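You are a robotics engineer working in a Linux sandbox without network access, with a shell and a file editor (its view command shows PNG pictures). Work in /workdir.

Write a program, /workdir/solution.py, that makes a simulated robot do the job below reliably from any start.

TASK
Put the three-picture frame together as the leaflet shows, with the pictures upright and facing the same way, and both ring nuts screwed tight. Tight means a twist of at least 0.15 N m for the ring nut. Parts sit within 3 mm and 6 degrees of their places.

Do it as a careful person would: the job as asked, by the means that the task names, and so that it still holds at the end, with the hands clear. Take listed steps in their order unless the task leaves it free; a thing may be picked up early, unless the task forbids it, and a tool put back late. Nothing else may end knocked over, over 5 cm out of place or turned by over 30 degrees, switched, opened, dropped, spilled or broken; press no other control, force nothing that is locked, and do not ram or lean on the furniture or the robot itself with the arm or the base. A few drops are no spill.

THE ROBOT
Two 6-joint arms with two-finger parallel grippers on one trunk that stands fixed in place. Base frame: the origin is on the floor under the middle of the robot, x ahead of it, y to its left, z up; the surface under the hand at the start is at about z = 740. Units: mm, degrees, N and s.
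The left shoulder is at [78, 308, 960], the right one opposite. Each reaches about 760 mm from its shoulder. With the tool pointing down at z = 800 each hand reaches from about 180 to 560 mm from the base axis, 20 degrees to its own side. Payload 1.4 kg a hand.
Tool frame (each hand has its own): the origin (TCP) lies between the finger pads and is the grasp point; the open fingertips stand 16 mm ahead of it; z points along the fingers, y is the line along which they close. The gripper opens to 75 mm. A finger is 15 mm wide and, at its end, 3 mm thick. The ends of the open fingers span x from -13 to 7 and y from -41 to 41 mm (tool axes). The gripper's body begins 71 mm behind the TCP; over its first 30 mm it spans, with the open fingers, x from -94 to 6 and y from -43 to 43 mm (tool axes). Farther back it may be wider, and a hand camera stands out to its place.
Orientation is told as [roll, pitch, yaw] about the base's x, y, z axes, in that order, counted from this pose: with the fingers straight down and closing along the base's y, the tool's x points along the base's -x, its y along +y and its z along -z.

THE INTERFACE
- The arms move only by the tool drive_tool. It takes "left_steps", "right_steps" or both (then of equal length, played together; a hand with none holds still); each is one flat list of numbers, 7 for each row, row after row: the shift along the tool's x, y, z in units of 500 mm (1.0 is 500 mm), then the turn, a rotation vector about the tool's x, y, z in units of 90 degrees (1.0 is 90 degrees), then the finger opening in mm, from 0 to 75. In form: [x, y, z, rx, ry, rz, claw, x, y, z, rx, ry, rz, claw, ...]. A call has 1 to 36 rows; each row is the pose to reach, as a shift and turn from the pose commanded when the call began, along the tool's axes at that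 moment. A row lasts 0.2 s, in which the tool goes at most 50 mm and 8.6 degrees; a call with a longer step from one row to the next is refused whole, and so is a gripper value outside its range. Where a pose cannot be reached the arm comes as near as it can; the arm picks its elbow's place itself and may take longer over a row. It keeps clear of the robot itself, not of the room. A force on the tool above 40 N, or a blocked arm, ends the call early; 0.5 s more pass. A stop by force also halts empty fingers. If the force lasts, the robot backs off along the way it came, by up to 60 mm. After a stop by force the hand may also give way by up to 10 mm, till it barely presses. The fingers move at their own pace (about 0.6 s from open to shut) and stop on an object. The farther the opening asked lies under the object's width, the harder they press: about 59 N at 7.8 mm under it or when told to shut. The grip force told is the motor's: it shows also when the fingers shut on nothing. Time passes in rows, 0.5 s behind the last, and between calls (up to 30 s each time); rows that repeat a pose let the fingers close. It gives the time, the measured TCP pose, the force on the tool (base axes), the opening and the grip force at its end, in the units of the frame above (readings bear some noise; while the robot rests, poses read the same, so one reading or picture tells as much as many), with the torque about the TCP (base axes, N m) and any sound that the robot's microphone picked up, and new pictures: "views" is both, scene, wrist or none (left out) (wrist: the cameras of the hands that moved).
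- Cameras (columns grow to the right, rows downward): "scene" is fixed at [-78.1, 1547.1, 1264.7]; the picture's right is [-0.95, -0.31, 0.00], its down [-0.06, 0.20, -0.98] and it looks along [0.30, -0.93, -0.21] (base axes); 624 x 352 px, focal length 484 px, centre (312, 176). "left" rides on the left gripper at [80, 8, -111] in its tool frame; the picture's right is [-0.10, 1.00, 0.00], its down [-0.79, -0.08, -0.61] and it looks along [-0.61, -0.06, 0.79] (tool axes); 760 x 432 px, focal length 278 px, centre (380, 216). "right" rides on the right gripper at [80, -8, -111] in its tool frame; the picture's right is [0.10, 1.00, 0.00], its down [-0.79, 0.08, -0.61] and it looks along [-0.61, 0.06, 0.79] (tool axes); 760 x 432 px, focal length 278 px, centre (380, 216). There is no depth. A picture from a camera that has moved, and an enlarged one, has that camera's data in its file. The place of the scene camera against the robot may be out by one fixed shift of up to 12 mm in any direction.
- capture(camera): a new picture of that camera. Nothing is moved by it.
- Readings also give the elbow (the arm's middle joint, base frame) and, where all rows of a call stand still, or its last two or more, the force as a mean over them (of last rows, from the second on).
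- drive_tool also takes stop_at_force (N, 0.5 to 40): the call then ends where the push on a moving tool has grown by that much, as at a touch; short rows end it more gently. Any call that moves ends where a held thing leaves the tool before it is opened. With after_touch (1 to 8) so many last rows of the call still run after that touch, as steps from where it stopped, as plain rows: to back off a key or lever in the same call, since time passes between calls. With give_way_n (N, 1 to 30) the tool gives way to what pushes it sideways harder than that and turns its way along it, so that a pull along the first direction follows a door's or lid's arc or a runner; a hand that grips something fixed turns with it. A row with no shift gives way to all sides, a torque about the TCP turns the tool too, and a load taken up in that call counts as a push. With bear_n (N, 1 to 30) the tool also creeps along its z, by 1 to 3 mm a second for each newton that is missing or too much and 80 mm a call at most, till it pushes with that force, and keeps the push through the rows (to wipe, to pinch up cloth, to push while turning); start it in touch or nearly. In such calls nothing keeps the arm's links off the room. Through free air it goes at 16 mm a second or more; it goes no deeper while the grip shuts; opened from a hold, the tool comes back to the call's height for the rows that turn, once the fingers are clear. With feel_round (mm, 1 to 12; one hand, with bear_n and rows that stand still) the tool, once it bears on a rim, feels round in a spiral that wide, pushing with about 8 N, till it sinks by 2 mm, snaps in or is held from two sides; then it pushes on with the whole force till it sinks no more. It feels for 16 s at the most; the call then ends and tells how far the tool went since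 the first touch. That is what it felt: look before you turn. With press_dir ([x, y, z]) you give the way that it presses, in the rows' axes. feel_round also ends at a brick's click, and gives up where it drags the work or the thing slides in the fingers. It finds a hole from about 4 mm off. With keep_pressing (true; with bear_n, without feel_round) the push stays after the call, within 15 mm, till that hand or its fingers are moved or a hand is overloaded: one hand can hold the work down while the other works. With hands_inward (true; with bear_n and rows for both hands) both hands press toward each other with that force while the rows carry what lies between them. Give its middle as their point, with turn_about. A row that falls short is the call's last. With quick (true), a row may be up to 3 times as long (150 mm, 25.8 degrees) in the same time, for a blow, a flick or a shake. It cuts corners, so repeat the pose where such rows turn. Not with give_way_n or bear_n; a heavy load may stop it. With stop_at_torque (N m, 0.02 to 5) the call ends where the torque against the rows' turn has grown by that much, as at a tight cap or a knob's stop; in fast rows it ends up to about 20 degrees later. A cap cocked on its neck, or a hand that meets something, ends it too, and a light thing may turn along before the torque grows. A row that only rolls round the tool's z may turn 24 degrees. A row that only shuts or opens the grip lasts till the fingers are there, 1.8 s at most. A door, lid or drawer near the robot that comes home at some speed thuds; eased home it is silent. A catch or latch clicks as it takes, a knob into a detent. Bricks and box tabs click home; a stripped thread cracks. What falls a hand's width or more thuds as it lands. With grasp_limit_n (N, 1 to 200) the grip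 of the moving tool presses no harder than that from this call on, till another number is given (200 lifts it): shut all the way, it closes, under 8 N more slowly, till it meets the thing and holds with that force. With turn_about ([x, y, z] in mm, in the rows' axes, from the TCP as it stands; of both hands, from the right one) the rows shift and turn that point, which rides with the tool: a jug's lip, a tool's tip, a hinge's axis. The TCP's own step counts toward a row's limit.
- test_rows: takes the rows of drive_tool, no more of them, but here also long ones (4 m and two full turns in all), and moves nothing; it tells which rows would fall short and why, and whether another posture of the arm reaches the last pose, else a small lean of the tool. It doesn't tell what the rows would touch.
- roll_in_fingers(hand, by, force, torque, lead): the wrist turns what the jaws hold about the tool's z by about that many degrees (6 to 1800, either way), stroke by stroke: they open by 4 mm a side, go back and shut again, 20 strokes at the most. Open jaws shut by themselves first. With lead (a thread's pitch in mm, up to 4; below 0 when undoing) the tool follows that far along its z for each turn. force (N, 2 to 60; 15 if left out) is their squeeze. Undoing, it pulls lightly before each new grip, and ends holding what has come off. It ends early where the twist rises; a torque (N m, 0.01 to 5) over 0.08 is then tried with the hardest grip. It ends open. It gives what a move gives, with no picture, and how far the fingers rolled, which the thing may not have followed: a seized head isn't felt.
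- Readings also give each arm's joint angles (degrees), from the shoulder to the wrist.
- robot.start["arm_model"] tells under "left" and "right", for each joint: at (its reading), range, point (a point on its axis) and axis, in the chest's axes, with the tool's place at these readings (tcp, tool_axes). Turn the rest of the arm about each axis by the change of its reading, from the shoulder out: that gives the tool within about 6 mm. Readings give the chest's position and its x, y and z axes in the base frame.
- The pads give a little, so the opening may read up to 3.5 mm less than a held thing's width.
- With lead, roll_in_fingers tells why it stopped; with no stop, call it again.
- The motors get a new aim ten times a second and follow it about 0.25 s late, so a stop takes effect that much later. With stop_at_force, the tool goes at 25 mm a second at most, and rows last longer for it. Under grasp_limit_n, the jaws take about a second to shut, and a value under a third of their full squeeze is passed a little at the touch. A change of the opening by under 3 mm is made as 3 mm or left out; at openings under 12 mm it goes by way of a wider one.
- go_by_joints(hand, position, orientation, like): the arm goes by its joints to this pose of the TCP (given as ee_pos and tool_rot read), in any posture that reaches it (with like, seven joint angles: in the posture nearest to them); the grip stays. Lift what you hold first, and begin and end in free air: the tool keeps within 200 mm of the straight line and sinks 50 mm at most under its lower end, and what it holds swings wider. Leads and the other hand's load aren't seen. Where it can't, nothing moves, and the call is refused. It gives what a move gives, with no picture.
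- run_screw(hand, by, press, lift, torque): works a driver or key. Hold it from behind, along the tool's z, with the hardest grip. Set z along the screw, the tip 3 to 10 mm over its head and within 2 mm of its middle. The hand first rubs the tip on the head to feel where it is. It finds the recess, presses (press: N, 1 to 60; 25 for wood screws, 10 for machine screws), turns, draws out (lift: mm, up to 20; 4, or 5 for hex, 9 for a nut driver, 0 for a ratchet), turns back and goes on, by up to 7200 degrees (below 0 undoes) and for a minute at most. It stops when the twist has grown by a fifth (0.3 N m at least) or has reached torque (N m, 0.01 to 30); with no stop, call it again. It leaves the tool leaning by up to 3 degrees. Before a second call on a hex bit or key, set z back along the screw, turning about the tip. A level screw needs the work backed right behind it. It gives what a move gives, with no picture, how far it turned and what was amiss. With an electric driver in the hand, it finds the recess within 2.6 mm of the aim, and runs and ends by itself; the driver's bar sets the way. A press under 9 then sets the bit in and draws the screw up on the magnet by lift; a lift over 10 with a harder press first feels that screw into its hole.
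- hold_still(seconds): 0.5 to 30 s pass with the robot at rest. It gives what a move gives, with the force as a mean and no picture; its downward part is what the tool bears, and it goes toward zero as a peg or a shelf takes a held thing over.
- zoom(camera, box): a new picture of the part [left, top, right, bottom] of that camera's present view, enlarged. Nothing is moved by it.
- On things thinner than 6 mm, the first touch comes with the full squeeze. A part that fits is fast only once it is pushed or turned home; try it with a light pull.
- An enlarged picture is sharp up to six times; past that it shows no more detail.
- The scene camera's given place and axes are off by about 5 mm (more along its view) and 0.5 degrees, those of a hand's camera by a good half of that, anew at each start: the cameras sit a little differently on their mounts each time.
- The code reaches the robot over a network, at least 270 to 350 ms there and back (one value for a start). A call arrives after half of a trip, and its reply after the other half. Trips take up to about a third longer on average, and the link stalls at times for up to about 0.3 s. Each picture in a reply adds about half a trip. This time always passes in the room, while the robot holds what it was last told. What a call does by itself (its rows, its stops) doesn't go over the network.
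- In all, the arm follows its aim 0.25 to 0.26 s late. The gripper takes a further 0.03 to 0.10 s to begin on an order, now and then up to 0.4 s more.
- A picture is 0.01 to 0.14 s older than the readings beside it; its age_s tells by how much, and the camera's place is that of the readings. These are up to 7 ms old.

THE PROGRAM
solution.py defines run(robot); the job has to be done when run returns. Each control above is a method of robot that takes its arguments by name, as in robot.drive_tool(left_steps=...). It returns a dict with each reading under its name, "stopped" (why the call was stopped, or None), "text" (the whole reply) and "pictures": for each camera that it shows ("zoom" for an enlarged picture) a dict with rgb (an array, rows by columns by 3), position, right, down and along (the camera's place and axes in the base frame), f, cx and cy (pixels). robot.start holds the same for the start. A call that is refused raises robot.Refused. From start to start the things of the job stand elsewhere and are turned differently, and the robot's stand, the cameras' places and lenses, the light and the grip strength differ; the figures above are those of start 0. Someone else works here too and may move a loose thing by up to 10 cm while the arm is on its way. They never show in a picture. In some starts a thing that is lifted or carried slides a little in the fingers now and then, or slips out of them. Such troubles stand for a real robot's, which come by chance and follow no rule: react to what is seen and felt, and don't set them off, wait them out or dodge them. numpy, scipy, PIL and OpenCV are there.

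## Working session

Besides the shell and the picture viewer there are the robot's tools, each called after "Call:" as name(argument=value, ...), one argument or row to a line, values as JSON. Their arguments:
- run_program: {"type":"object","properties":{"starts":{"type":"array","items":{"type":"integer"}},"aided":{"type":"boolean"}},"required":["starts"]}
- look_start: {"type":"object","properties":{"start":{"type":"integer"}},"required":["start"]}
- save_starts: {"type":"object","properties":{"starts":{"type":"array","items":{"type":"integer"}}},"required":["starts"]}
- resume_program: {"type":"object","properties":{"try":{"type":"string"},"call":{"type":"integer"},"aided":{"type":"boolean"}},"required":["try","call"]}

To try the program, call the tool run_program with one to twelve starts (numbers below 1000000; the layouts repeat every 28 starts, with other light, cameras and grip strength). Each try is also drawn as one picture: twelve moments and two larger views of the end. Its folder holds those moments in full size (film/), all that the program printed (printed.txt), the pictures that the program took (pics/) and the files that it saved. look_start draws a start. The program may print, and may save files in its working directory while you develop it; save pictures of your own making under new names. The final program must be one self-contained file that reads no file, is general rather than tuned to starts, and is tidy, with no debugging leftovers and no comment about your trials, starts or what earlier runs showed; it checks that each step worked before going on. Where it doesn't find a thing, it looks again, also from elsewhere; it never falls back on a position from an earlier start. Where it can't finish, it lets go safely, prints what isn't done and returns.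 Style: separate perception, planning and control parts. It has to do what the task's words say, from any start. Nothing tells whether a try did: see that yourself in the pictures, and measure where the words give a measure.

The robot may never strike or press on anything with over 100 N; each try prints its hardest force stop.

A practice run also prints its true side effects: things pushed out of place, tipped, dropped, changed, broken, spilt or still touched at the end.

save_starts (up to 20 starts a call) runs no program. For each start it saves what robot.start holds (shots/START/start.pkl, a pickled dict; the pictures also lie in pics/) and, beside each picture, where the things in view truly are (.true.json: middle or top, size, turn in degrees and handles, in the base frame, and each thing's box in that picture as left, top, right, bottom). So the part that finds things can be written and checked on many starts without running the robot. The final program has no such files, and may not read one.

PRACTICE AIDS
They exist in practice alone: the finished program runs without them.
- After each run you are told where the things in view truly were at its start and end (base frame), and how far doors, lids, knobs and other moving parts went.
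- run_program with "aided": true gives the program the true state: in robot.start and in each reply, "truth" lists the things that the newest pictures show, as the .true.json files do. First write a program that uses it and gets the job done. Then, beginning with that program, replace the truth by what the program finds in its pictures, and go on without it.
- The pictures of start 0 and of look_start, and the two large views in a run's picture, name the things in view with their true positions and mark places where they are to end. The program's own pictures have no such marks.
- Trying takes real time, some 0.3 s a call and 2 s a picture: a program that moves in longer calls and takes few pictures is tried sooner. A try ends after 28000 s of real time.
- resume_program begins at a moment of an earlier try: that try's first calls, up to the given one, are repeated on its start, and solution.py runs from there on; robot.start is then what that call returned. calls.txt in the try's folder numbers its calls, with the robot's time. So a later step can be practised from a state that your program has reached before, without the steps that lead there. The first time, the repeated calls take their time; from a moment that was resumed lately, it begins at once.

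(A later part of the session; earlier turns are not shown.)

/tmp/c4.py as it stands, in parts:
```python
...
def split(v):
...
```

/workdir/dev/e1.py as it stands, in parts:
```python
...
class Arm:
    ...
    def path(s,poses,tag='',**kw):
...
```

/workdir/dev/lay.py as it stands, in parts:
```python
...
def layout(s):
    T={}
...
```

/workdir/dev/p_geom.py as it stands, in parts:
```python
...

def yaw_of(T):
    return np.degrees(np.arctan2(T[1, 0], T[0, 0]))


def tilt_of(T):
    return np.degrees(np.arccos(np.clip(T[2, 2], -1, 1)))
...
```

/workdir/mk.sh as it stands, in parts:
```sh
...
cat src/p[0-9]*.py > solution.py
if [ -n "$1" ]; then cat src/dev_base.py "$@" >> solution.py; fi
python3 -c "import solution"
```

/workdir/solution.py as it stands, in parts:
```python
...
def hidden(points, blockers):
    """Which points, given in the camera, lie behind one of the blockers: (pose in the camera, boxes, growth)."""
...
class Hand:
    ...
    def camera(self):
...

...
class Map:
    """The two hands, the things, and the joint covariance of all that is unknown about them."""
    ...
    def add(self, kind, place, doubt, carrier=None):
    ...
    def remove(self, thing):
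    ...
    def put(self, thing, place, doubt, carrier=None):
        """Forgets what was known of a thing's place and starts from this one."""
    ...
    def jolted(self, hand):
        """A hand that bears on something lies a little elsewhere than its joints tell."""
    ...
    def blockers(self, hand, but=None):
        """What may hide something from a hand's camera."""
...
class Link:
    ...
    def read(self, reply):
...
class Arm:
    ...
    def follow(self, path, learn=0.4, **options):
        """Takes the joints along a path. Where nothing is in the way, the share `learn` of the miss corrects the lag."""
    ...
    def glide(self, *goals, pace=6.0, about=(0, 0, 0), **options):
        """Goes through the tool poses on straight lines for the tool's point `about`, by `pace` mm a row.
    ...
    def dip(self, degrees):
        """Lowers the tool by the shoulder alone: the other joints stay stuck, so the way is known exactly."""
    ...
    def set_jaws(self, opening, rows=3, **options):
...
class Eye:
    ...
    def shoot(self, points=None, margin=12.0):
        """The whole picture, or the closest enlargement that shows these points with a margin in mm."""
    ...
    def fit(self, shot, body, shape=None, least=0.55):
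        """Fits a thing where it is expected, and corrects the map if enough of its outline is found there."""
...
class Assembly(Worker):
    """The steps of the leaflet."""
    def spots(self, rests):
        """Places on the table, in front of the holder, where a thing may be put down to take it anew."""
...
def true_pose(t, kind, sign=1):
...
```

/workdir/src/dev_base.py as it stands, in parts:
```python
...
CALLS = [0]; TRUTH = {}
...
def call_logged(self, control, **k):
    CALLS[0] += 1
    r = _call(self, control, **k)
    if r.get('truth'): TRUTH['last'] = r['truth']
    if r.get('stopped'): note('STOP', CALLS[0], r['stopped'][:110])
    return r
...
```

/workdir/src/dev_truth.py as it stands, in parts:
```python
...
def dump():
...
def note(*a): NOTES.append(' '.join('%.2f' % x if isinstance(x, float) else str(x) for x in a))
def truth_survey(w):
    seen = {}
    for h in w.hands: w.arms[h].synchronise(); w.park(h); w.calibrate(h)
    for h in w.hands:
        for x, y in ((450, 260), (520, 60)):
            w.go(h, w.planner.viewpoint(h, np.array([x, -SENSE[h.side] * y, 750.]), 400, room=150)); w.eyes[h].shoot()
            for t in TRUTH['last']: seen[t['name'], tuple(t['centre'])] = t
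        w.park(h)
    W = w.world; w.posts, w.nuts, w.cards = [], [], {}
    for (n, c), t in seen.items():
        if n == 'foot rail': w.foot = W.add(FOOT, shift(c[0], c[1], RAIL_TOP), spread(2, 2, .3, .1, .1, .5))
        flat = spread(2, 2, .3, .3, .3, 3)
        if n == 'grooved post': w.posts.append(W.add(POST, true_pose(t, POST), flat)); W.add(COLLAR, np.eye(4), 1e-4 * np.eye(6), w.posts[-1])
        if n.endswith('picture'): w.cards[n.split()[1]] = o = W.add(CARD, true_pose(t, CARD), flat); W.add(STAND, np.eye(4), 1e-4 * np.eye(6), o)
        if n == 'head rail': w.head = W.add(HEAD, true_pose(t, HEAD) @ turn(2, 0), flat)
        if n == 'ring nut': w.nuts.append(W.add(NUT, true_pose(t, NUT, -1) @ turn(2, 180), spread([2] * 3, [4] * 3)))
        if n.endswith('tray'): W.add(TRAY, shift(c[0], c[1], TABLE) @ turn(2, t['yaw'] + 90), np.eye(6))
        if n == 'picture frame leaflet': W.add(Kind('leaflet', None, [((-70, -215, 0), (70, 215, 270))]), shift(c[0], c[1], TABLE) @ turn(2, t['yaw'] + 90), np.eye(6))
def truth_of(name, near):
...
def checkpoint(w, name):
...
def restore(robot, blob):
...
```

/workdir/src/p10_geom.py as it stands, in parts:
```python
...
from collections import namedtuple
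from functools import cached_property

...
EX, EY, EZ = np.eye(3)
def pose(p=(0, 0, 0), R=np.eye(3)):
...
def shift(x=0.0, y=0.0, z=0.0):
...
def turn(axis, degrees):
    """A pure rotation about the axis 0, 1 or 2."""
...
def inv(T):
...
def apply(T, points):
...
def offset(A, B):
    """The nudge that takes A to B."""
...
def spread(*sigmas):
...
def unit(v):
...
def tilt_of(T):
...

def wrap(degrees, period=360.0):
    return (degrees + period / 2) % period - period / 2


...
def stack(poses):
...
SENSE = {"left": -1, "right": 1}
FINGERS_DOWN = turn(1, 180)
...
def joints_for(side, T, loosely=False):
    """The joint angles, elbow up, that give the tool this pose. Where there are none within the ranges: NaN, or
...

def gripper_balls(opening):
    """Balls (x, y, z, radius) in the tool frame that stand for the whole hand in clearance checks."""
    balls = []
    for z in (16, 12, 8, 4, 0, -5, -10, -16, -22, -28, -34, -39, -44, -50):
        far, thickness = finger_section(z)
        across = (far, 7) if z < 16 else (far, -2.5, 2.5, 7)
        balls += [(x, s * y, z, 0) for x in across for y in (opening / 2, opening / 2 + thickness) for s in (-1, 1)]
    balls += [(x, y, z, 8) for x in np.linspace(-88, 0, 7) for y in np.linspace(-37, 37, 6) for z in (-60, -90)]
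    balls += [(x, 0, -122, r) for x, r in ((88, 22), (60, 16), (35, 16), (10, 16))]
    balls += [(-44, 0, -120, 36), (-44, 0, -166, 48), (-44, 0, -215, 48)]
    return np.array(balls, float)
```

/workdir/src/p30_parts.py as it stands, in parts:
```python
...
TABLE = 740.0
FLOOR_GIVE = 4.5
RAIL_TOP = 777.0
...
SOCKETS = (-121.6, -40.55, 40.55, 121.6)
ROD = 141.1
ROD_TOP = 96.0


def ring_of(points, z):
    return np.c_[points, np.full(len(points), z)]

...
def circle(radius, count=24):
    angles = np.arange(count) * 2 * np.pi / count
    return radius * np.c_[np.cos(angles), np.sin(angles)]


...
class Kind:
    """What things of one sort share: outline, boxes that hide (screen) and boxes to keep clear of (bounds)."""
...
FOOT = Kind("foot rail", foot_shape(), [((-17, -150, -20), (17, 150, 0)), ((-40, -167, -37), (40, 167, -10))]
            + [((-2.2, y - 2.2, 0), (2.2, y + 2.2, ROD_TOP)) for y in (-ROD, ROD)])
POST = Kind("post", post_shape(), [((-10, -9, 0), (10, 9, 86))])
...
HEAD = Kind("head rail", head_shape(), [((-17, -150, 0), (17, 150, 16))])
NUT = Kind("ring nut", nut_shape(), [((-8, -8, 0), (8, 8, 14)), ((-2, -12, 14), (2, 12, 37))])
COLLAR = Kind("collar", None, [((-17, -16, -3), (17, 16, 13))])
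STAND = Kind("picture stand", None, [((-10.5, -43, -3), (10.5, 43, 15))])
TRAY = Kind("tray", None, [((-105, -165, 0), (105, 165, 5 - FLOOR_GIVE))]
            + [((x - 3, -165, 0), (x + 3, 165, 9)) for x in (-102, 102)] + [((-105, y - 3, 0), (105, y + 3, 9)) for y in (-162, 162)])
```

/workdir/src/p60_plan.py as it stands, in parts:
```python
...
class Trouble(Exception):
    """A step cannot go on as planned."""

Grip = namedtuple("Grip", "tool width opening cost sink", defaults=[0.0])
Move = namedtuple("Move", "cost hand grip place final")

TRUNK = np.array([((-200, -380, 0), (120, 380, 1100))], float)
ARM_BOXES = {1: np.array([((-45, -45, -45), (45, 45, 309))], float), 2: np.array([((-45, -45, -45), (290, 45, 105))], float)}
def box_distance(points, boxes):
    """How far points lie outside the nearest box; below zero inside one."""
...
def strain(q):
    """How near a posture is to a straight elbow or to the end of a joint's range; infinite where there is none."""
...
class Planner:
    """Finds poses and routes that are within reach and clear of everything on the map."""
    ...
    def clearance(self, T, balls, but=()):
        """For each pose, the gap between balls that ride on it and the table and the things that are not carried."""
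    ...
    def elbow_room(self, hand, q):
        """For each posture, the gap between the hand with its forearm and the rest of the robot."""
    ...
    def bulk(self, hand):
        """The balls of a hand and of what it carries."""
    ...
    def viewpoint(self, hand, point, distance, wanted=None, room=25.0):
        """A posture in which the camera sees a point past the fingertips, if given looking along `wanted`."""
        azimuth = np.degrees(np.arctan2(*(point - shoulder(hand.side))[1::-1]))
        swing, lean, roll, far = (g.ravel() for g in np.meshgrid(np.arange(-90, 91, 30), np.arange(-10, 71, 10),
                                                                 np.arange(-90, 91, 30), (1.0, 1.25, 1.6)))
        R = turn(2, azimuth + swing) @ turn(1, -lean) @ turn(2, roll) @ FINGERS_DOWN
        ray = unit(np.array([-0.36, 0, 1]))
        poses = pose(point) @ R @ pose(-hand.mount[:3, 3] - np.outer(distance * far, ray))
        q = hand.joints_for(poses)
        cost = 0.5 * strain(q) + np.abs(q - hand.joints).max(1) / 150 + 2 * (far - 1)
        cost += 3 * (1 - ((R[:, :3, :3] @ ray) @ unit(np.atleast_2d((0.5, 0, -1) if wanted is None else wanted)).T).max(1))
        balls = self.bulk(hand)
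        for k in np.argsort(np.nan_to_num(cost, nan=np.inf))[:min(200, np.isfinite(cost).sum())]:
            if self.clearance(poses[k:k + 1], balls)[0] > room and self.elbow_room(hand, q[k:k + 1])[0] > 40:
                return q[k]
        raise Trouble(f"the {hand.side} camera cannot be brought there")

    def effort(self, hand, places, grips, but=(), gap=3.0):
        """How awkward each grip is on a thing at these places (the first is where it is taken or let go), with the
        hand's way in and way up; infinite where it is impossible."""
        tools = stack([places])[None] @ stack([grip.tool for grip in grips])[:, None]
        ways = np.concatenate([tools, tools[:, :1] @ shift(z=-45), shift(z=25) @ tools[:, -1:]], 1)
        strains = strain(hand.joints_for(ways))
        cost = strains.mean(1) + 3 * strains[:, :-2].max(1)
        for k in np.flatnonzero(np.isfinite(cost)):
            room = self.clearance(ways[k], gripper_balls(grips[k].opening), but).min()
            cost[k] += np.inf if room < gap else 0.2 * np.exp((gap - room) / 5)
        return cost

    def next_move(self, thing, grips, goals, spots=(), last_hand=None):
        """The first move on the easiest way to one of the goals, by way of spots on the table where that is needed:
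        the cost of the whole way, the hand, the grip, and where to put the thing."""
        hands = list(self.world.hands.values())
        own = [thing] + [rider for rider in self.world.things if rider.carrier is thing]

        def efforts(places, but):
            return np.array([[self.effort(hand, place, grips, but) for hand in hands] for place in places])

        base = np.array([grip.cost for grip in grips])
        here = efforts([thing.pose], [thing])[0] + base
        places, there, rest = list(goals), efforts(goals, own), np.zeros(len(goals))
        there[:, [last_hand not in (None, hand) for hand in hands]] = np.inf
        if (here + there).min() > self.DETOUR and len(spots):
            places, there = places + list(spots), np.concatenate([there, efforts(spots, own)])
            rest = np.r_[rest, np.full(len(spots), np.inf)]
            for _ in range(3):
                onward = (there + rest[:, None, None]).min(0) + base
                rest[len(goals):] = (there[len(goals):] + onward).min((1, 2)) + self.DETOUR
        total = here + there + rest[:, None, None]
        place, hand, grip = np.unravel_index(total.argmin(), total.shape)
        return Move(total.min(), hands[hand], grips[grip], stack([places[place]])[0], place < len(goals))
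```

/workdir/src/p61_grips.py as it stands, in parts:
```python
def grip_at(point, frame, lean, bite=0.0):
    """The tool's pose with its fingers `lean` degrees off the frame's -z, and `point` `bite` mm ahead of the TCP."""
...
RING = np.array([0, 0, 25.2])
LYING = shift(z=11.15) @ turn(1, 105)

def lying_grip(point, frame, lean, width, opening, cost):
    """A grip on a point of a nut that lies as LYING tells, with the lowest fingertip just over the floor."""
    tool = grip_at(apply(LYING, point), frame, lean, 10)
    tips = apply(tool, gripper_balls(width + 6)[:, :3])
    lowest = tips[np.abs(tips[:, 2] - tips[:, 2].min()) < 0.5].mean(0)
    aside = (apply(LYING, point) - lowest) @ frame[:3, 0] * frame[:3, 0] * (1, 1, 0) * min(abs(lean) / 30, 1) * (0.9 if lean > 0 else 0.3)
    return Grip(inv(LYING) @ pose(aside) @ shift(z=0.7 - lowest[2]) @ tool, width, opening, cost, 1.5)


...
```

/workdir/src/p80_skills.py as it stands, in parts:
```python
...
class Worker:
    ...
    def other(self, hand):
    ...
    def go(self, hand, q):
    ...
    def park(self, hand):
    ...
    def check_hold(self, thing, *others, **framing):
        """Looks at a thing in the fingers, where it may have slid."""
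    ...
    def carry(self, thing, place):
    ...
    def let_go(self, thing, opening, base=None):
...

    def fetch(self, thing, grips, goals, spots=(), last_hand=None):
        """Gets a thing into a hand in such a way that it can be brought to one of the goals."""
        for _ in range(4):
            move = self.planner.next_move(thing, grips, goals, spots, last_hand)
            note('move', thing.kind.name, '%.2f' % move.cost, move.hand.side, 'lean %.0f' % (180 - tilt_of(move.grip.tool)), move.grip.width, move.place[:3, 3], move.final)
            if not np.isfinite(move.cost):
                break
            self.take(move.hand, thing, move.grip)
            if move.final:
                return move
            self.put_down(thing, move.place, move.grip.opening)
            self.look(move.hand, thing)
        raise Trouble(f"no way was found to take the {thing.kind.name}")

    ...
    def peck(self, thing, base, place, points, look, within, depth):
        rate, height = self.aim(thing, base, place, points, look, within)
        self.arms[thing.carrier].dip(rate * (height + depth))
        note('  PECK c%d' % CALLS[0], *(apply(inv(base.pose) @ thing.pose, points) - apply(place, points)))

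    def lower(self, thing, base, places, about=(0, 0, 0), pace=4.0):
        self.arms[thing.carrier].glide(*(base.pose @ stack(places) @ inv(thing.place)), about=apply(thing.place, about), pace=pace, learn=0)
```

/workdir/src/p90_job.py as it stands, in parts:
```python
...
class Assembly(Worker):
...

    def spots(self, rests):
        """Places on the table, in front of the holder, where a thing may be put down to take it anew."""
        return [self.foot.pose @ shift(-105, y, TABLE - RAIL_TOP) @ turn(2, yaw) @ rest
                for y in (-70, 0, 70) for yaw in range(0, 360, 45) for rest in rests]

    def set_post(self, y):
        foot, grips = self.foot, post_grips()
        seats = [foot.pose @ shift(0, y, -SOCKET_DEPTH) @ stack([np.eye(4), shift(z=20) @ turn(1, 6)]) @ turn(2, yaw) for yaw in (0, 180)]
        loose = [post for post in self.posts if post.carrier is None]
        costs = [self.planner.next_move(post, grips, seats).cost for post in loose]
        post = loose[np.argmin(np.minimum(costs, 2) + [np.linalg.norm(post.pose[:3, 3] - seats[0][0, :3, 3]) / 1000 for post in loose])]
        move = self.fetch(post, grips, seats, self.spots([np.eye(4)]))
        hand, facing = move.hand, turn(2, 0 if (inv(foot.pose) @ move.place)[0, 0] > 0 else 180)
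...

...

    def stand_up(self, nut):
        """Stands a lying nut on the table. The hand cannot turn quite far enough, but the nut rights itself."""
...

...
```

```bash
cd /workdir; python3 - <<'E'
p='src/p60_plan.py'; s=open(p).read()
s=s.replace('''TRUNK = np.array([((-200, -380, 0), (120, 380, 1100))], float)''','''TRUNK = np.array([((-300, -440, 0), (160, 440, 880)), ((-300, -380, 0), (115, 380, 1100))], float)''')
old=s[s.index('    def effort('):]
new='''    def effort(self, hand, places, grips, but=(), gap=3.0):
        """How awkward each grip is on a thing at these places (the first is where it is taken or let go), with the
        hand's way in and way up; infinite where it is impossible."""
        tools = stack([places])[None] @ stack([grip.tool for grip in grips])[:, None]
        ways = np.concatenate([tools, tools[:, :1] @ shift(z=-45), shift(z=25) @ tools[:, -1:]], 1)
        strains = strain(hand.joints_for(ways))
        cost = strains.mean(1) + 3 * strains[:, :-2].max(1)
        for k in np.flatnonzero(np.isfinite(cost)):
            balls = gripper_balls(grips[k].opening)
            room = min(self.clearance(ways[k], balls, but).min(), self.clearance(ways[k, :1], gripper_balls(grips[k].width + 6), but)[0],
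                       (box_distance(apply(ways[k], balls[:, :3]), TRUNK) - balls[:, 3]).min() - 12)
            cost[k] += np.inf if room < gap else 0.2 * np.exp((gap - room) / 5)
        return cost

    def next_move(self, thing, grips, goals, spots=(), shunned=()):
        """The first move on the easiest way to one of the goals, by way of spots on the table where that is needed:
        the cost of the whole way, the hand, the grip, and where to put the thing. Tool poses near the shunned
        ones have failed before."""
        hands = list(self.world.hands.values())
        own = [thing] + [rider for rider in self.world.things if rider.carrier is thing]

        def efforts(places, but):
            return np.array([[self.effort(hand, place, grips, but) for hand in hands] for place in places])

        here = efforts([thing.pose], [thing])[0] + [grip.cost for grip in grips]
        for tool in shunned:
            here += 0.5 * np.exp(-np.square(offset(tool, thing.pose @ stack([grip.tool for grip in grips])) / 20).sum(1))
        keep = [k for k, grip in enumerate(grips) if grip.final or k in np.argsort(here.min(0))[:12]]
        grips, here = [grips[k] for k in keep], here[:, keep]
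        base = np.array([grip.cost if grip.final else np.inf for grip in grips])
        places, there, rest = list(goals), efforts(goals, own) + np.where(np.isfinite(base), 0, np.inf), np.zeros(len(goals))
        if (here + there).min() > self.DETOUR and len(spots):
            places, there = places + list(spots), np.concatenate([there, efforts(spots, own)])
            rest = np.r_[rest, np.full(len(spots), np.inf)]
            for _ in range(3):
                onward = (there + rest[:, None, None]).min(0) + base
                rest[len(goals):] = (there[len(goals):] + onward).min((1, 2)) + self.DETOUR
        total = here + there + rest[:, None, None]
        place, hand, grip = np.unravel_index(total.argmin(), total.shape)
        return Move(total.min(), hands[hand], grips[grip], stack([places[place]])[0], place < len(goals))


'''
s=s.replace(old,new).replace('"tool width opening cost sink", defaults=[0.0]','"tool width opening cost sink final", defaults=[0.0, True]')
open(p,'w').write(s)

p='src/p10_geom.py'; s=open(p).read()
s=s.replace('def gripper_balls(opening):','@lru_cache(maxsize=32)\ndef gripper_balls(opening):').replace('import cached_property','import cached_property, lru_cache')
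open(p,'w').write(s)

p='src/p61_grips.py'; s=open(p).read()
old=s[s.index('def lying_grip('):]
new='''def lying_tool(point, frame, lean, width, height):
    """The tool's pose on a point of a nut that lies as LYING tells, with the lowest fingertip this high."""
    tool = grip_at(apply(LYING, point), frame, lean, 10)
    tips = apply(tool, gripper_balls(width + 6)[:, :3])
    lowest = tips[np.abs(tips[:, 2] - tips[:, 2].min()) < 0.5].mean(0)
    aside = (apply(LYING, point) - lowest) @ frame[:3, 0] * frame[:3, 0] * (1, 1, 0) * min(abs(lean) / 30, 1) * (0.6 if lean > 0 else 0.3)
    return inv(LYING) @ pose(aside) @ shift(z=height - lowest[2]) @ tool


def lying_nut_grips():
    """Grips across the barrel, the higher ones for a nut next to a rim, and across the edges of the ring."""
    grips = []
    for yaw, skew, lean, roll in itertools.product((0, 180), (-30, -15, 0, 15, 30), (-12, 0, 15, 30, 42), (-30, -15, 0, 15, 30)):
        for height in (1.5, 6.5) if abs(roll) < 20 else (1.0,):
            tool = lying_tool((0, 0, 6), turn(2, yaw + skew) @ turn(0, roll), lean, 16.0, height - 0.1 * abs(roll) * (height > 5))
            cost = (lean ** 2 + 3 * roll ** 2 + 4 * skew ** 2) / 12000 + 0.3 * (height > 5)
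            grips.append(Grip(tool, 16.0 + abs(skew) / 8, 30, cost, 0.0, skew == 0 and abs(roll) < 20 and height < 5))
    return grips + [Grip(lying_tool(RING, turn(2, 0), -32, 24.0, 0.7), 24.0, 42, 0.15, 1.5)]


def standing_nut_grips():
    return [turning_grip(yaw, lean) for yaw in (0, 70, 90, 110, 180, 250, 270, 290) for lean in (10, 20, 30, 40)]


def turning_grip(yaw, lean):
    """A grip from above on an upright nut: on its barrel, or at a yaw of 0 or 180 on the edges of its ring."""
    return Grip(grip_at((0, 0, 7), turn(2, yaw), lean, 16), 16.0 if yaw % 180 else 24.0, 44, lean ** 2 / 8000 + 0.1 * (yaw % 180 == 0))


'''
s=s.replace(old,new); open(p,'w').write(s)

p='src/p30_parts.py'; s=open(p).read()
old=s[s.index('TRAY = Kind('):]
new='''TRAY = Kind("tray", None, [((-105, -165, 0), (105, 165, 5 - FLOOR_GIVE))]
            + [((x - 3, -165, 0), (x + 3, 165, 12 - FLOOR_GIVE)) for x in (-102, 102)]
            + [((-105, y - 3, 0), (105, y + 3, 12 - FLOOR_GIVE)) for y in (-162, 162)])
PEG = Kind("peg", None, [((-2, -2, 0), (2, 2, 10))])


'''
s=s.replace(old,new); open(p,'w').write(s)

p='src/p80_skills.py'; s=open(p).read()
s=s.replace("def fetch(self, thing, grips, goals, spots=(), last_hand=None):","def fetch(self, thing, grips, goals, spots=()):").replace("goals, spots, last_hand)","goals, spots)")
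open(p,'w').write(s)
E
grep -n "frame post tray" -m1 -o shots/11/pics/*.true.json | head -1
cat > dev/nutplan.py <<'E'
import sys,time; sys.path.insert(0,'/workdir'); sys.path.insert(0,'/workdir/dev')
from solution import *; from lay import layout
def scene(s):
    R=layout(s); w=Assembly.__new__(Assembly); W=w.world=Map(); w.planner=Planner(W); w.hands=tuple(W.hands.values())
    for h in w.hands: h.reading=joints_for(h.side, shift(260, -430 * SENSE[h.side], 1000) @ FINGERS_DOWN)
    t=R['frame post tray'][0]; c=t['centre']; tray=W.add(TRAY, shift(c[0], c[1], TABLE) @ turn(2, t['yaw'] + 90) @ turn(2,90), np.eye(6))
    T=shift(c[0], c[1], 745) @ turn(2, t['yaw'] + 90)
    for x in (-100,-30):
        for y in (-40,50): W.add(COLLAR,T@shift(x,y),np.eye(6))
    for y in (-40,50): W.add(PEG,T@shift(70,y),np.eye(6))
    f=R['foot rail'][0]['centre'] if 'foot rail' in R else (415+50*round((c[0]-400)/50),-130+50*round((c[1]-185)/55))
    w.foot=W.add(FOOT,shift(f[0],f[1],RAIL_TOP),np.eye(6)); w.head=W.add(HEAD,shift(z=70),np.eye(6),w.foot)
    for y in SOCKETS: W.add(POST,shift(0,y,-10),np.eye(6),w.foot)
    return w,R
if __name__=='__main__':
  G=lying_nut_grips(); print(len(G))
  for s in range(int(sys.argv[1]),int(sys.argv[2])):
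    w,R=scene(s); W=w.world; foot=w.foot; out=[]
    def goals(y): return [foot.pose @ shift(0, y, np.array([91,108])) @ turn(2, a) for a in range(0, 360, 20)]
    for t in R['ring nut']:
        if t['tilt']<45: continue
        n=W.add(NUT,true_pose(t,NUT,-1)@turn(2,180),np.eye(6)); t0=time.time()
        out.append(str(t['centre'][:2]))
        for y in (-ROD,ROD):
            m=w.planner.next_move(n,G,goals(y),w.spots([LYING]))
            out.append('%.2f %s w%.0f c%.2f %s'%(m.cost,m.hand.side[0],m.grip.width,m.grip.cost,'F' if m.final else '-'))
        W.remove(n)
    print(s,foot.pose[:2,3],*out,'%.1fs'%(time.time()-t0),flush=True)
E
grep -n "TRAY" src/dev_truth.py; ./mk.sh src/dev_truth.py src/dev_nut.py; (timeout 550 python3 dev/nutplan.py 0 10 > /tmp/a.txt &  timeout 550 python3 dev/nutplan.py 10 20 > /tmp/b.txt; wait); cat /tmp/a.txt /tmp/b.txt
```

```text
shots/11/pics/000_left.true.json:1:frame post tray
29:        if n.endswith('tray'): W.add(TRAY, shift(c[0], c[1], TABLE) @ turn(2, t['yaw'] + 90), np.eye(6))
401
0 [465.00 -130.00] [597.0, 177.0] 1.31 l w16 c0.13 - 1.16 l w16 c0.13 - [535.0, 88.0] 1.36 l w16 c0.13 - 1.20 l w16 c0.13 - 5.8s
1 [465.00 -80.00] [551.0, 104.0] 1.78 l w16 c0.07 - 1.78 l w16 c0.07 - [606.0, 214.0] 1.28 l w18 c0.15 - 1.19 l w18 c0.15 - 6.0s
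2 [415.00 -130.00] [493.0, 162.0] 1.55 l w16 c0.02 - 1.43 l w16 c0.02 - [527.0, 235.0] 2.00 l w16 c0.15 - 1.87 l w16 c0.15 - 5.3s
3 [415.00 -30.00] [554.0, 254.0] 2.35 l w16 c0.02 - 1.86 l w16 c0.02 - [528.0, 298.0] 1.91 l w16 c0.07 - 1.42 l w16 c0.07 - 6.1s
4 [515.00 -130.00] [589.0, 131.0] 1.16 l w16 c0.15 - 1.12 l w16 c0.15 - [572.0, 195.0] 1.19 l w16 c0.13 - 1.15 l w16 c0.13 - 4.8s
5 [465.00 -30.00] [540.0, 260.0] 0.99 l w16 c0.02 - 0.99 l w16 c0.02 - [590.0, 292.0] 1.14 l w16 c0.07 - 1.13 l w16 c0.07 - 5.6s
6 [465.00 20.00] [561.0, 299.0] 1.20 l w18 c0.14 - 1.14 l w16 c0.07 - [592.0, 347.0] 1.08 l w16 c0.06 - 1.19 l w16 c0.13 - 5.4s
7 [515.00 -130.00] [664.0, 75.0] 2.98 l w20 c0.50 - 2.94 l w20 c0.50 - 4.6s
8 [465.00 -80.00] [518.0, 157.0] 1.19 l w16 c0.07 - 1.15 l w16 c0.13 - [651.0, 279.0] 1.30 l w18 c0.21 - 1.29 l w18 c0.21 - 4.8s
9 [415.00 -30.00] [551.0, 329.0] 1.95 l w16 c0.06 - 1.46 l w16 c0.06 - [576.0, 135.0] 1.97 l w16 c0.07 - 1.48 l w16 c0.07 - 5.3s
401
10 [465.00 20.00] [562.0, 218.0] 1.09 l w16 c0.07 - 1.10 l w16 c0.07 - [539.0, 367.0] 1.01 l w16 c0.02 - 1.01 l w16 c0.02 - 5.6s
11 [515.00 -30.00] [653.0, 322.0] 1.30 l w18 c0.28 - 1.30 l w18 c0.28 - 5.2s
12 [515.00 -80.00] [622.0, 204.0] 1.12 l w16 c0.15 - 1.12 l w16 c0.15 - [637.0, 62.0] 2.87 l w20 c0.60 - 2.86 l w20 c0.60 - 5.0s
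13 [465.00 -80.00] [527.0, 153.0] 1.37 l w16 c0.24 - 1.37 l w16 c0.24 - [537.0, 216.0] 1.08 l w18 c0.09 - 1.08 l w18 c0.09 - 5.3s
14 [465.00 20.00] [514.0, 356.0] 0.97 l w16 c0.00 - 1.07 l w18 c0.09 - [633.0, 201.0] 1.26 l w18 c0.21 - 1.52 l w18 c0.21 - 5.9s
15 [415.00 20.00] [556.0, 331.0] 2.38 l w16 c0.07 - 2.79 l w16 c0.07 - [522.0, 264.0] 2.27 l w16 c0.02 - 2.68 l w16 c0.02 - 6.2s
16 [465.00 -130.00] [636.0, 195.0] 1.46 l w18 c0.28 - 1.31 l w18 c0.28 - [519.0, 127.0] 1.20 l w16 c0.07 - 1.05 l w16 c0.07 - 5.2s
17 [465.00 -30.00] [586.0, 319.0] 1.09 l w16 c0.07 - 1.12 l w16 c0.07 - [572.0, 265.0] 1.10 l w16 c0.07 - 1.12 l w16 c0.07 - 5.2s
18 [465.00 -80.00] [531.0, 192.0] 1.01 l w16 c0.02 - 1.00 l w16 c0.02 - [560.0, 275.0] 1.09 l w18 c0.09 - 1.09 l w18 c0.09 - 4.9s
19 [415.00 70.00] [509.0, 369.0] 1.22 l w16 c0.00 - 1.51 l w16 c0.00 - [473.0, 418.0] 1.11 l w16 c0.00 - 1.39 l w16 c0.00 - 5.3s
```

```bash
cd /workdir; python3 - <<'E'
p='src/p30_parts.py'; s=open(p).read()
old=s[s.index('TRAY = Kind('):s.index('PEG = ')]
s=s.replace(old,'''TRAY = Kind("tray", None, [((-165, -105, 0), (165, 105, 5 - FLOOR_GIVE))]
            + [((x - 3, -105, 0), (x + 3, 105, 12 - FLOOR_GIVE)) for x in (-162, 162)]
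            + [((-165, y - 3, 0), (165, y + 3, 12 - FLOOR_GIVE)) for y in (-102, 102)])
''').replace("ROD_TOP = 96.0\n","ROD_TOP = 96.0\nHEAD_SEAT, HEAD_TOP = 70.0, 86.0\nTHREAD_START = 91.2\nTHREAD_PITCH = 0.8\n")
open(p,'w').write(s)
p='dev/nutplan.py'; s=open(p).read()
s=s.replace(" @ turn(2,90), np.eye(6))",", np.eye(6)); w.trays=[tray]"); open(p,'w').write(s)
p='src/dev_truth.py'; s=open(p).read()
s=s.replace("        if n.endswith('tray'): W.add(TRAY, shift(c[0], c[1], TABLE) @ turn(2, t['yaw'] + 90), np.eye(6))","""        if n.endswith('tray'): w.trays.append(W.add(TRAY, shift(c[0], c[1], TABLE) @ turn(2, t['yaw'] + 90), np.eye(6)))
        if n == 'frame post tray':
            for y in (-40, 50): W.add(PEG, shift(70, y, 5), np.eye(6), w.trays[-1])""").replace("w.posts, w.nuts, w.cards = [], [], {}","w.posts, w.nuts, w.cards, w.trays = [], [], {}, []")
s=s.replace("    if r.get('stopped')","    if r.get('stopped')")
open(p,'w').write(s)
p='src/dev_base.py'; s=open(p).read()
s=s.replace("    return r\nLink.call","    for key in r:\n        if not key.startswith(('left_', 'right_', 'chest', 'time', 'text', 'truth', 'pictures', 'stopped')) and 'allow' not in key and control != 'zoom': note('KEY', CALLS[0], key, str(r[key])[:150])\n    return r\nLink.call")
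open(p,'w').write(s)

p='src/p60_plan.py'; s=open(p).read()
s=s.replace('''        balls = self.bulk(hand)
        for k in np.argsort(np.nan_to_num(cost, nan=np.inf))[:min(200, np.isfinite(cost).sum())]:
            if self.clearance(poses[k:k + 1], balls)[0] > room and self.elbow_room(hand, q[k:k + 1])[0] > 40:
                return q[k]''','''        balls = self.bulk(hand)
        screens = [(hand.camera @ seen, boxes, grow) for seen, boxes, grow in self.world.blockers(hand, hand)]
        for k in np.argsort(np.nan_to_num(cost, nan=np.inf))[:min(200, np.isfinite(cost).sum())]:
            back = inv(poses[k] @ hand.mount)
            sight = apply(back, [point])
            if (self.clearance(poses[k:k + 1], balls)[0] > room and self.elbow_room(hand, q[k:k + 1])[0] > 40
                    and not hidden(sight - 30 * unit(sight), [(back @ T, boxes, grow) for T, boxes, grow in screens])[0]):
                return q[k]''')
open(p,'w').write(s)

p='src/p90_job.py'; s=open(p).read()
old=s[s.index('    def spots('):s.index('    def set_post(')]
s=s.replace(old,'''    def spots(self, thing, rest):
        """Free places, near the holder and in the trays, where a thing may be put down to take it anew."""
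        places = [self.foot.pose @ shift(x, y, TABLE - RAIL_TOP) for x, y in ((-105, -70), (-105, 0), (-105, 70), (110, 0))]
        places += [tray.pose @ shift(x, y, 5) for tray in self.trays if tray.pose[1, 3] > 0 for x, y in ((20, 5), (110, 5))]
        free = self.planner.clearance(stack(places), np.array([(0, 0, 36, 32.0)]), [thing]) > 0
        return [place @ turn(2, yaw) @ rest for place in stack(places)[free] for yaw in range(0, 360, 45)]

''').replace("self.spots([np.eye(4)])","self.spots(post, np.eye(4))")
old=s[s.index('    def stand_up('):]
s=s.replace(old,'''    def set_nut(self, nut, y):
        """Slips a nut over the tip of a rod, as far as the thread, where it stays by itself."""
        foot, top, lying = self.foot, shift(0, y, ROD_TOP), tilt_of(nut.pose) > 45
        goals = [foot.pose @ top @ shift(z=np.array([-5, 12])) @ turn(2, yaw) for yaw in range(0, 360, 20)]
        move = self.fetch(nut, lying_nut_grips() if lying else standing_nut_grips(), goals, self.spots(nut, LYING if lying else np.eye(4)))
        hand, watcher, mouth = move.hand, self.other(move.hand), shift(z=5) @ inv(foot.pose) @ move.place
        frame = [foot] + [self.head] * (self.head.carrier is foot)

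        def look():
            around = apply(foot.pose, [(0, y - 20, 55), (0, y + 20, 55)])
            self.check_hold(nut, *frame, also=around)
            self.look(watcher, nut, *frame, also=around)

        def on_rod():
            self.world.jolted(hand)
            look()
            note('  nut at', offset(foot.pose @ mouth, nut.pose))
            miss = (inv(foot.pose @ top) @ nut.pose)[:3, 3]
            return np.hypot(*miss[:2]) < 1.6, -miss[2]

        self.carry(nut, foot.pose @ shift(z=25) @ mouth)
        tip = apply(foot.pose, top[:3, 3])
        across = unit(np.cross(tip - hand.camera[:3, 3], EZ))
        self.go(watcher, self.planner.viewpoint(watcher, tip, 230, np.array([across, -across]) - 0.35 * EZ, 15))
        note('views', unit(tip - hand.camera[:3, 3]), unit(tip - watcher.camera[:3, 3]), np.linalg.norm(tip - watcher.camera[:3, 3]), 'q', hand.joints)
        for eye in self.eyes.values():
            shot = eye.shoot()
            for body in frame:
                eye.fit(shot, body)
        for _ in range(6):
            rate = self.peck(nut, foot, mouth, np.zeros((1, 3)), look, (0.6, 0.6), 5)
            centred, depth = on_rod()
            for _ in range(3):
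                if centred and depth < 3.8:
                    self.arms[hand].dip(3 * rate)
                    centred, depth = on_rod()
            if centred and 3.0 < depth < 7.0:
                break
            self.lower(nut, foot, [shift(z=16) @ mouth])
        else:
            raise Trouble("the ring nut does not go onto the rod")
        self.let_go(nut, move.grip.opening, foot)
        self.world.put(nut, shift(0, y, THREAD_START) @ turn(2, yaw_of(nut.place)), spread(0.2, 0.2, 1, 2, 2, 10), foot)
        if not (self.look(watcher, nut, *frame) | self.look(hand, nut, *frame)):
            raise Trouble("the ring nut has not stayed on the rod")
        note('NUT ON', nut.place[:3, 3], truth_of('ring nut', nut.pose[:3, 3]))
        self.park(watcher)

    def best_swing(self, nut):
        """The hand, the grip and the yaws, clockwise, of the longest easy stroke about a nut's axis."""
        axis, yaws, options = pose(nut.pose[:3, 3]), np.arange(270.0, -271, -5), []
        for hand, lean in itertools.product(self.hands, (10, 15, 20, 25, 30, 35)):
            tools = shift(z=np.array([3.0, -8]))[:, None] @ axis @ turn(2, yaws) @ turning_grip(0, lean).tool
            easy = yaws[strain(hand.joints_for(tools)).max(0) < 0.4]
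            for run in np.split(easy, np.flatnonzero(np.diff(easy) < -5) + 1):
                options.append((min(len(run) * 5, 185) - 2.5 * lean, hand, turning_grip(0, lean), run[max(0, len(run) - 37) // 2:][:37]))
        return max(options, key=lambda option: option[0])[1:]


''')
open(p,'w').write(s)
p='src/p80_skills.py'; s=open(p).read()
s=s.replace("""- apply(place, points)))

    def lower""","""- apply(place, points)))
        return rate

    def lower""")
open(p,'w').write(s)
p='src/p10_geom.py'; s=open(p).read()
s=s.replace("def wrap(","def yaw_of(T):\n    return np.degrees(np.arctan2(-T[..., 0, 1], T[..., 1, 1]))\n\n\ndef wrap(")
open(p,'w').write(s)
E
sed -i 's/w.spots(\[LYING\])/w.spots(n,LYING)/' dev/nutplan.py
cat > src/dev_nut.py <<'E'
def AGAIN(attempt): return False
def screw_test(w, nut, y, experiment):
    foot, W = w.foot, w.world; frame = [foot] + [w.head] * (w.head.carrier is foot)
    hand, grip, yaws = w.best_swing(nut); arm = w.arms[hand]; s = hand.side; note('swing', s, yaws[0], yaws[-1], 180 - tilt_of(grip.tool))
    w.park(w.other(hand)); arm.set_jaws(44, 1)
    def tools(yaws, dz=0): return foot.pose @ shift(0, y, nut.place[2, 3] + dz) @ turn(2, yaws) @ grip.tool
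    def see(tag, turned=0, doubt=8):
        W.put(nut, shift(0, y, nut.place[2, 3] + turned * THREAD_PITCH / 360) @ turn(2, yaw_of(nut.place) + turned), spread(.2, .2, .4, .5, .5, doubt), foot)
        ok = w.look(hand, nut, *frame, also=apply(foot.pose, [(0, y - 20, 70), (0, y + 20, 70)]))
        note('  nut', tag, ok, 'z %.2f' % nut.place[2, 3], 'gap %.2f' % ((inv(w.head.pose) @ nut.pose)[2, 3] - 16), 'yaw %.1f' % yaw_of(nut.place), 'hand %.1f' % yaw_of(inv(foot.pose) @ hand.pose @ inv(grip.tool)), truth_of('ring nut', nut.pose[:3, 3]), truth_of('head rail', tools(0)[:3, 3]))
        return ok
    def tell(what, r): note(what, 'c%d' % CALLS[0], 'F', np.array(r[s + '_force']), 'M', np.array(r[s + '_moment']), 'w', hand.opening, r[s + '_gripper_force'], r['stopped'] or ''); return r[s + '_moment'][2]
    mid = len(yaws) // 2
    w.go(hand, hand.joints_for(tools(yaws[mid]) @ shift(z=-45))); see('over'); arm.glide(tools(yaws[mid]) @ shift(z=-15), learn=.7); see('near'); arm.glide(tools(yaws[mid]))
    arm.follow(hand.joints_for(tools(yaws[mid::-1])))
    for k in range(22):
        see('back'); gap = nut.place[2, 3] - HEAD_TOP
        tell('grip', arm.set_jaws(0, 3, grasp_limit_n=15))
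        if gap < 0.6:
            checkpoint(w, 'near%d' % k); see('gripped', 0, 20)
            high = 0
            for a, b in zip(yaws[:-2:2], yaws[2::2]):
                m = tell('step', arm.follow(hand.joints_for(tools(np.linspace(a, b, 3)[1:])), learn=0)); W.jolted(hand); see('step', -10 + 5 * (high > 0))
                high += m > 0.2
                if high == 3: tell('harder', arm.set_jaws(0, 3, grasp_limit_n=30))
                if high == 6:
                    if not experiment: break
                    tell('hardest', arm.set_jaws(0, 3, grasp_limit_n=200))
                if high == 12: break
            if high >= 6: break
        else:
            tell('turn', arm.follow(hand.joints_for(tools(yaws[::2] if 0 else yaws)), learn=0)); W.jolted(hand); see('turned', yaws[-1] - yaws[0], 25)
        here = yaw_of(inv(foot.pose) @ hand.pose @ inv(grip.tool))
        arm.set_jaws(44); arm.follow(hand.joints_for(tools(yaws[::-1])))
    arm.set_jaws(44, grasp_limit_n=200); see('open'); arm.glide(hand.pose @ shift(z=-45)); w.park(hand)
def run(robot):
  try:
    w = restore(robot, BLOB); W = w.world; w.link.read(robot.start); w.trays = [t for t in W.things if t.kind is TRAY]
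    for y in (-40, 50): W.add(PEG, shift(70, y, 5), np.eye(6), max(w.trays, key=lambda t: t.pose[1, 3]))
    for nut, y in zip(w.nuts, (-ROD, ROD)):
        w.set_nut(nut, y); checkpoint(w, 'on%d' % (y > 0))
    for nut, y in zip(w.nuts, (-ROD, ROD)): screw_test(w, nut, y, y > 0)
  except Exception: traceback.print_exc(); checkpoint(w, 'fail')
  finally: dump()
E
cat > blob.sh <<'E'
#!/bin/bash
python3 -c "
import base64,zlib,sys
print('BLOB = %r' % base64.b64encode(zlib.compress(open('$1','rb').read(),9)).decode())" > src/dev_blob.py
E
chmod +x blob.sh; ./blob.sh runs/020_start4/head.pkl; ./mk.sh src/dev_truth.py src/dev_blob.py src/dev_nut.py; ls -la solution.py; tail -2 runs/020_start4/calls.txt
python3 - <<'E'
import sys; sys.path.insert(0,'.')
from solution import *
class R: pass
w=restore(R(),BLOB); W=w.world; w.trays = [t for t in W.things if t.kind is TRAY]; print([t.kind.name for t in W.things]); foot=w.foot
for nut,y in zip(w.nuts,(-ROD,ROD)):
    goals=[foot.pose @ shift(0, y, np.array([91,108])) @ turn(2, a) for a in range(0, 360, 20)]
    m=w.planner.next_move(nut,lying_nut_grips(),goals,w.spots(nut,LYING)); print(m.cost,m.hand.side,m.place[:3,3],len(w.spots(nut,LYING)))
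E
```

```text
-rw-r--r-- 1 agent agent 553589 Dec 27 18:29 solution.py
397 770.5 s zoom
398 776.0 s drive_tool
['post', 'collar', 'post', 'collar', 'post', 'collar', 'post', 'collar', 'picture', 'picture stand', 'picture', 'picture stand', 'picture', 'picture stand', 'head rail', 'ring nut', 'ring nut', 'tray', 'tray', 'foot rail', 'leaflet']
1.1761315181926084 left [409.18 -129.50 751.52] 40
1.1375006149781215 left [409.18 -129.50 751.52] 48
```

Call:
resume_program(
  try="020_start4",
  call=398,
  aided=true,
)

```text
start 4: the program ran to its end; ended at 1517 s after 289 calls; force stops 0; side effects: tf head is still touched; picture: runs/023_start4/film.png
truly, at the start (base frame, mm): grooved post middle [377.0, 236.0, 788.0], turned -94.0 degrees; grooved post middle [371.0, 146.0, 788.0], turned -94.0 degrees; grooved post middle [447.0, 231.0, 788.0], turned -94.0 degrees; grooved post middle [441.0, 141.0, 788.0], turned -94.0 degrees; small flower picture middle [471.0, -499.0, 780.0], turned -94.0 degrees; small elephant picture middle [371.0, -492.0, 780.0], turned -94.0 degrees; small fish picture middle [571.0, -505.0, 780.0], turned -94.0 degrees; head rail middle [478.0, -401.0, 753.0], turned -4.0 degrees; ring nut middle [589.0, 131.0, 751.0], turned -65.0 degrees; ring nut middle [572.0, 195.0, 751.0], turned -30.0 degrees; foot rail middle [515.0, -130.0, 815.0], turned -90.0 degrees; frame holder middle [515.0, -130.0, 753.0], turned -90.0 degrees; small picture tray middle [474.0, -463.0, 749.0], turned -94.0 degrees; frame post tray middle [473.0, 179.0, 748.0], turned -94.0 degrees
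truly, at the end (base frame, mm): grooved post middle [508.0, -8.0, 812.0], turned 90.0 degrees; grooved post middle [508.0, -89.0, 812.0], turned -90.0 degrees; small flower picture middle [508.0, -49.0, 814.0], turned -90.0 degrees; small elephant picture middle [508.0, -130.0, 814.0], turned -90.0 degrees; head rail middle [500.0, -130.0, 869.0], turned 91.0 degrees; ring nut middle [444.0, -72.0, 747.0], turned 173.0 degrees; foot rail middle [507.0, -130.0, 817.0], turned -90.0 degrees; frame holder middle [515.0, -130.0, 753.0], turned -90.0 degrees; frame post tray middle [473.0, 179.0, 748.0], turned -94.0 degrees; picture frame leaflet middle [832.0, -46.0, 873.0], turned -95.0 degrees
Traceback (most recent call last):
  File "solution.py", line 1664, in run
    for nut, y in zip(w.nuts, (-ROD, ROD)): screw_test(w, nut, y, y > 0)
                                            ~~~~~~~~~~^^^^^^^^^^^^^^^^^^
  File "solution.py", line 1654, in screw_test
    tell('turn', arm.follow(hand.joints_for(tools(yaws[::2] if 0 else yaws)), learn=0)); W.jolted(hand); see('turned', yaws[-1] - yaws[0], 25)
                 ~~~~~~~~~~^^^^^^^^^^^^^^^^^^^^^^^^^^^^^^^^^^^^^^^^^^^^^^^^^^^^^^^^^^^
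  File "solution.py", line 1105, in follow
    reply = self.send(stack([self.commanded @ nudge(offset(self.commanded, poses[0]) / 2), poses]), **options)
  File "solution.py", line 1571, in send_logged
    r = _send(self, poses, jaws, **options); s = self.side
  File "solution.py", line 1088, in send
    raise Trouble(f"the {self.side} arm was stopped: {reply['stopped']}")
<run_path>.Trouble: the right arm was stopped: stopped in row 17 (right hand): the held thing left the tool; the commanded pose is now the measured one
```

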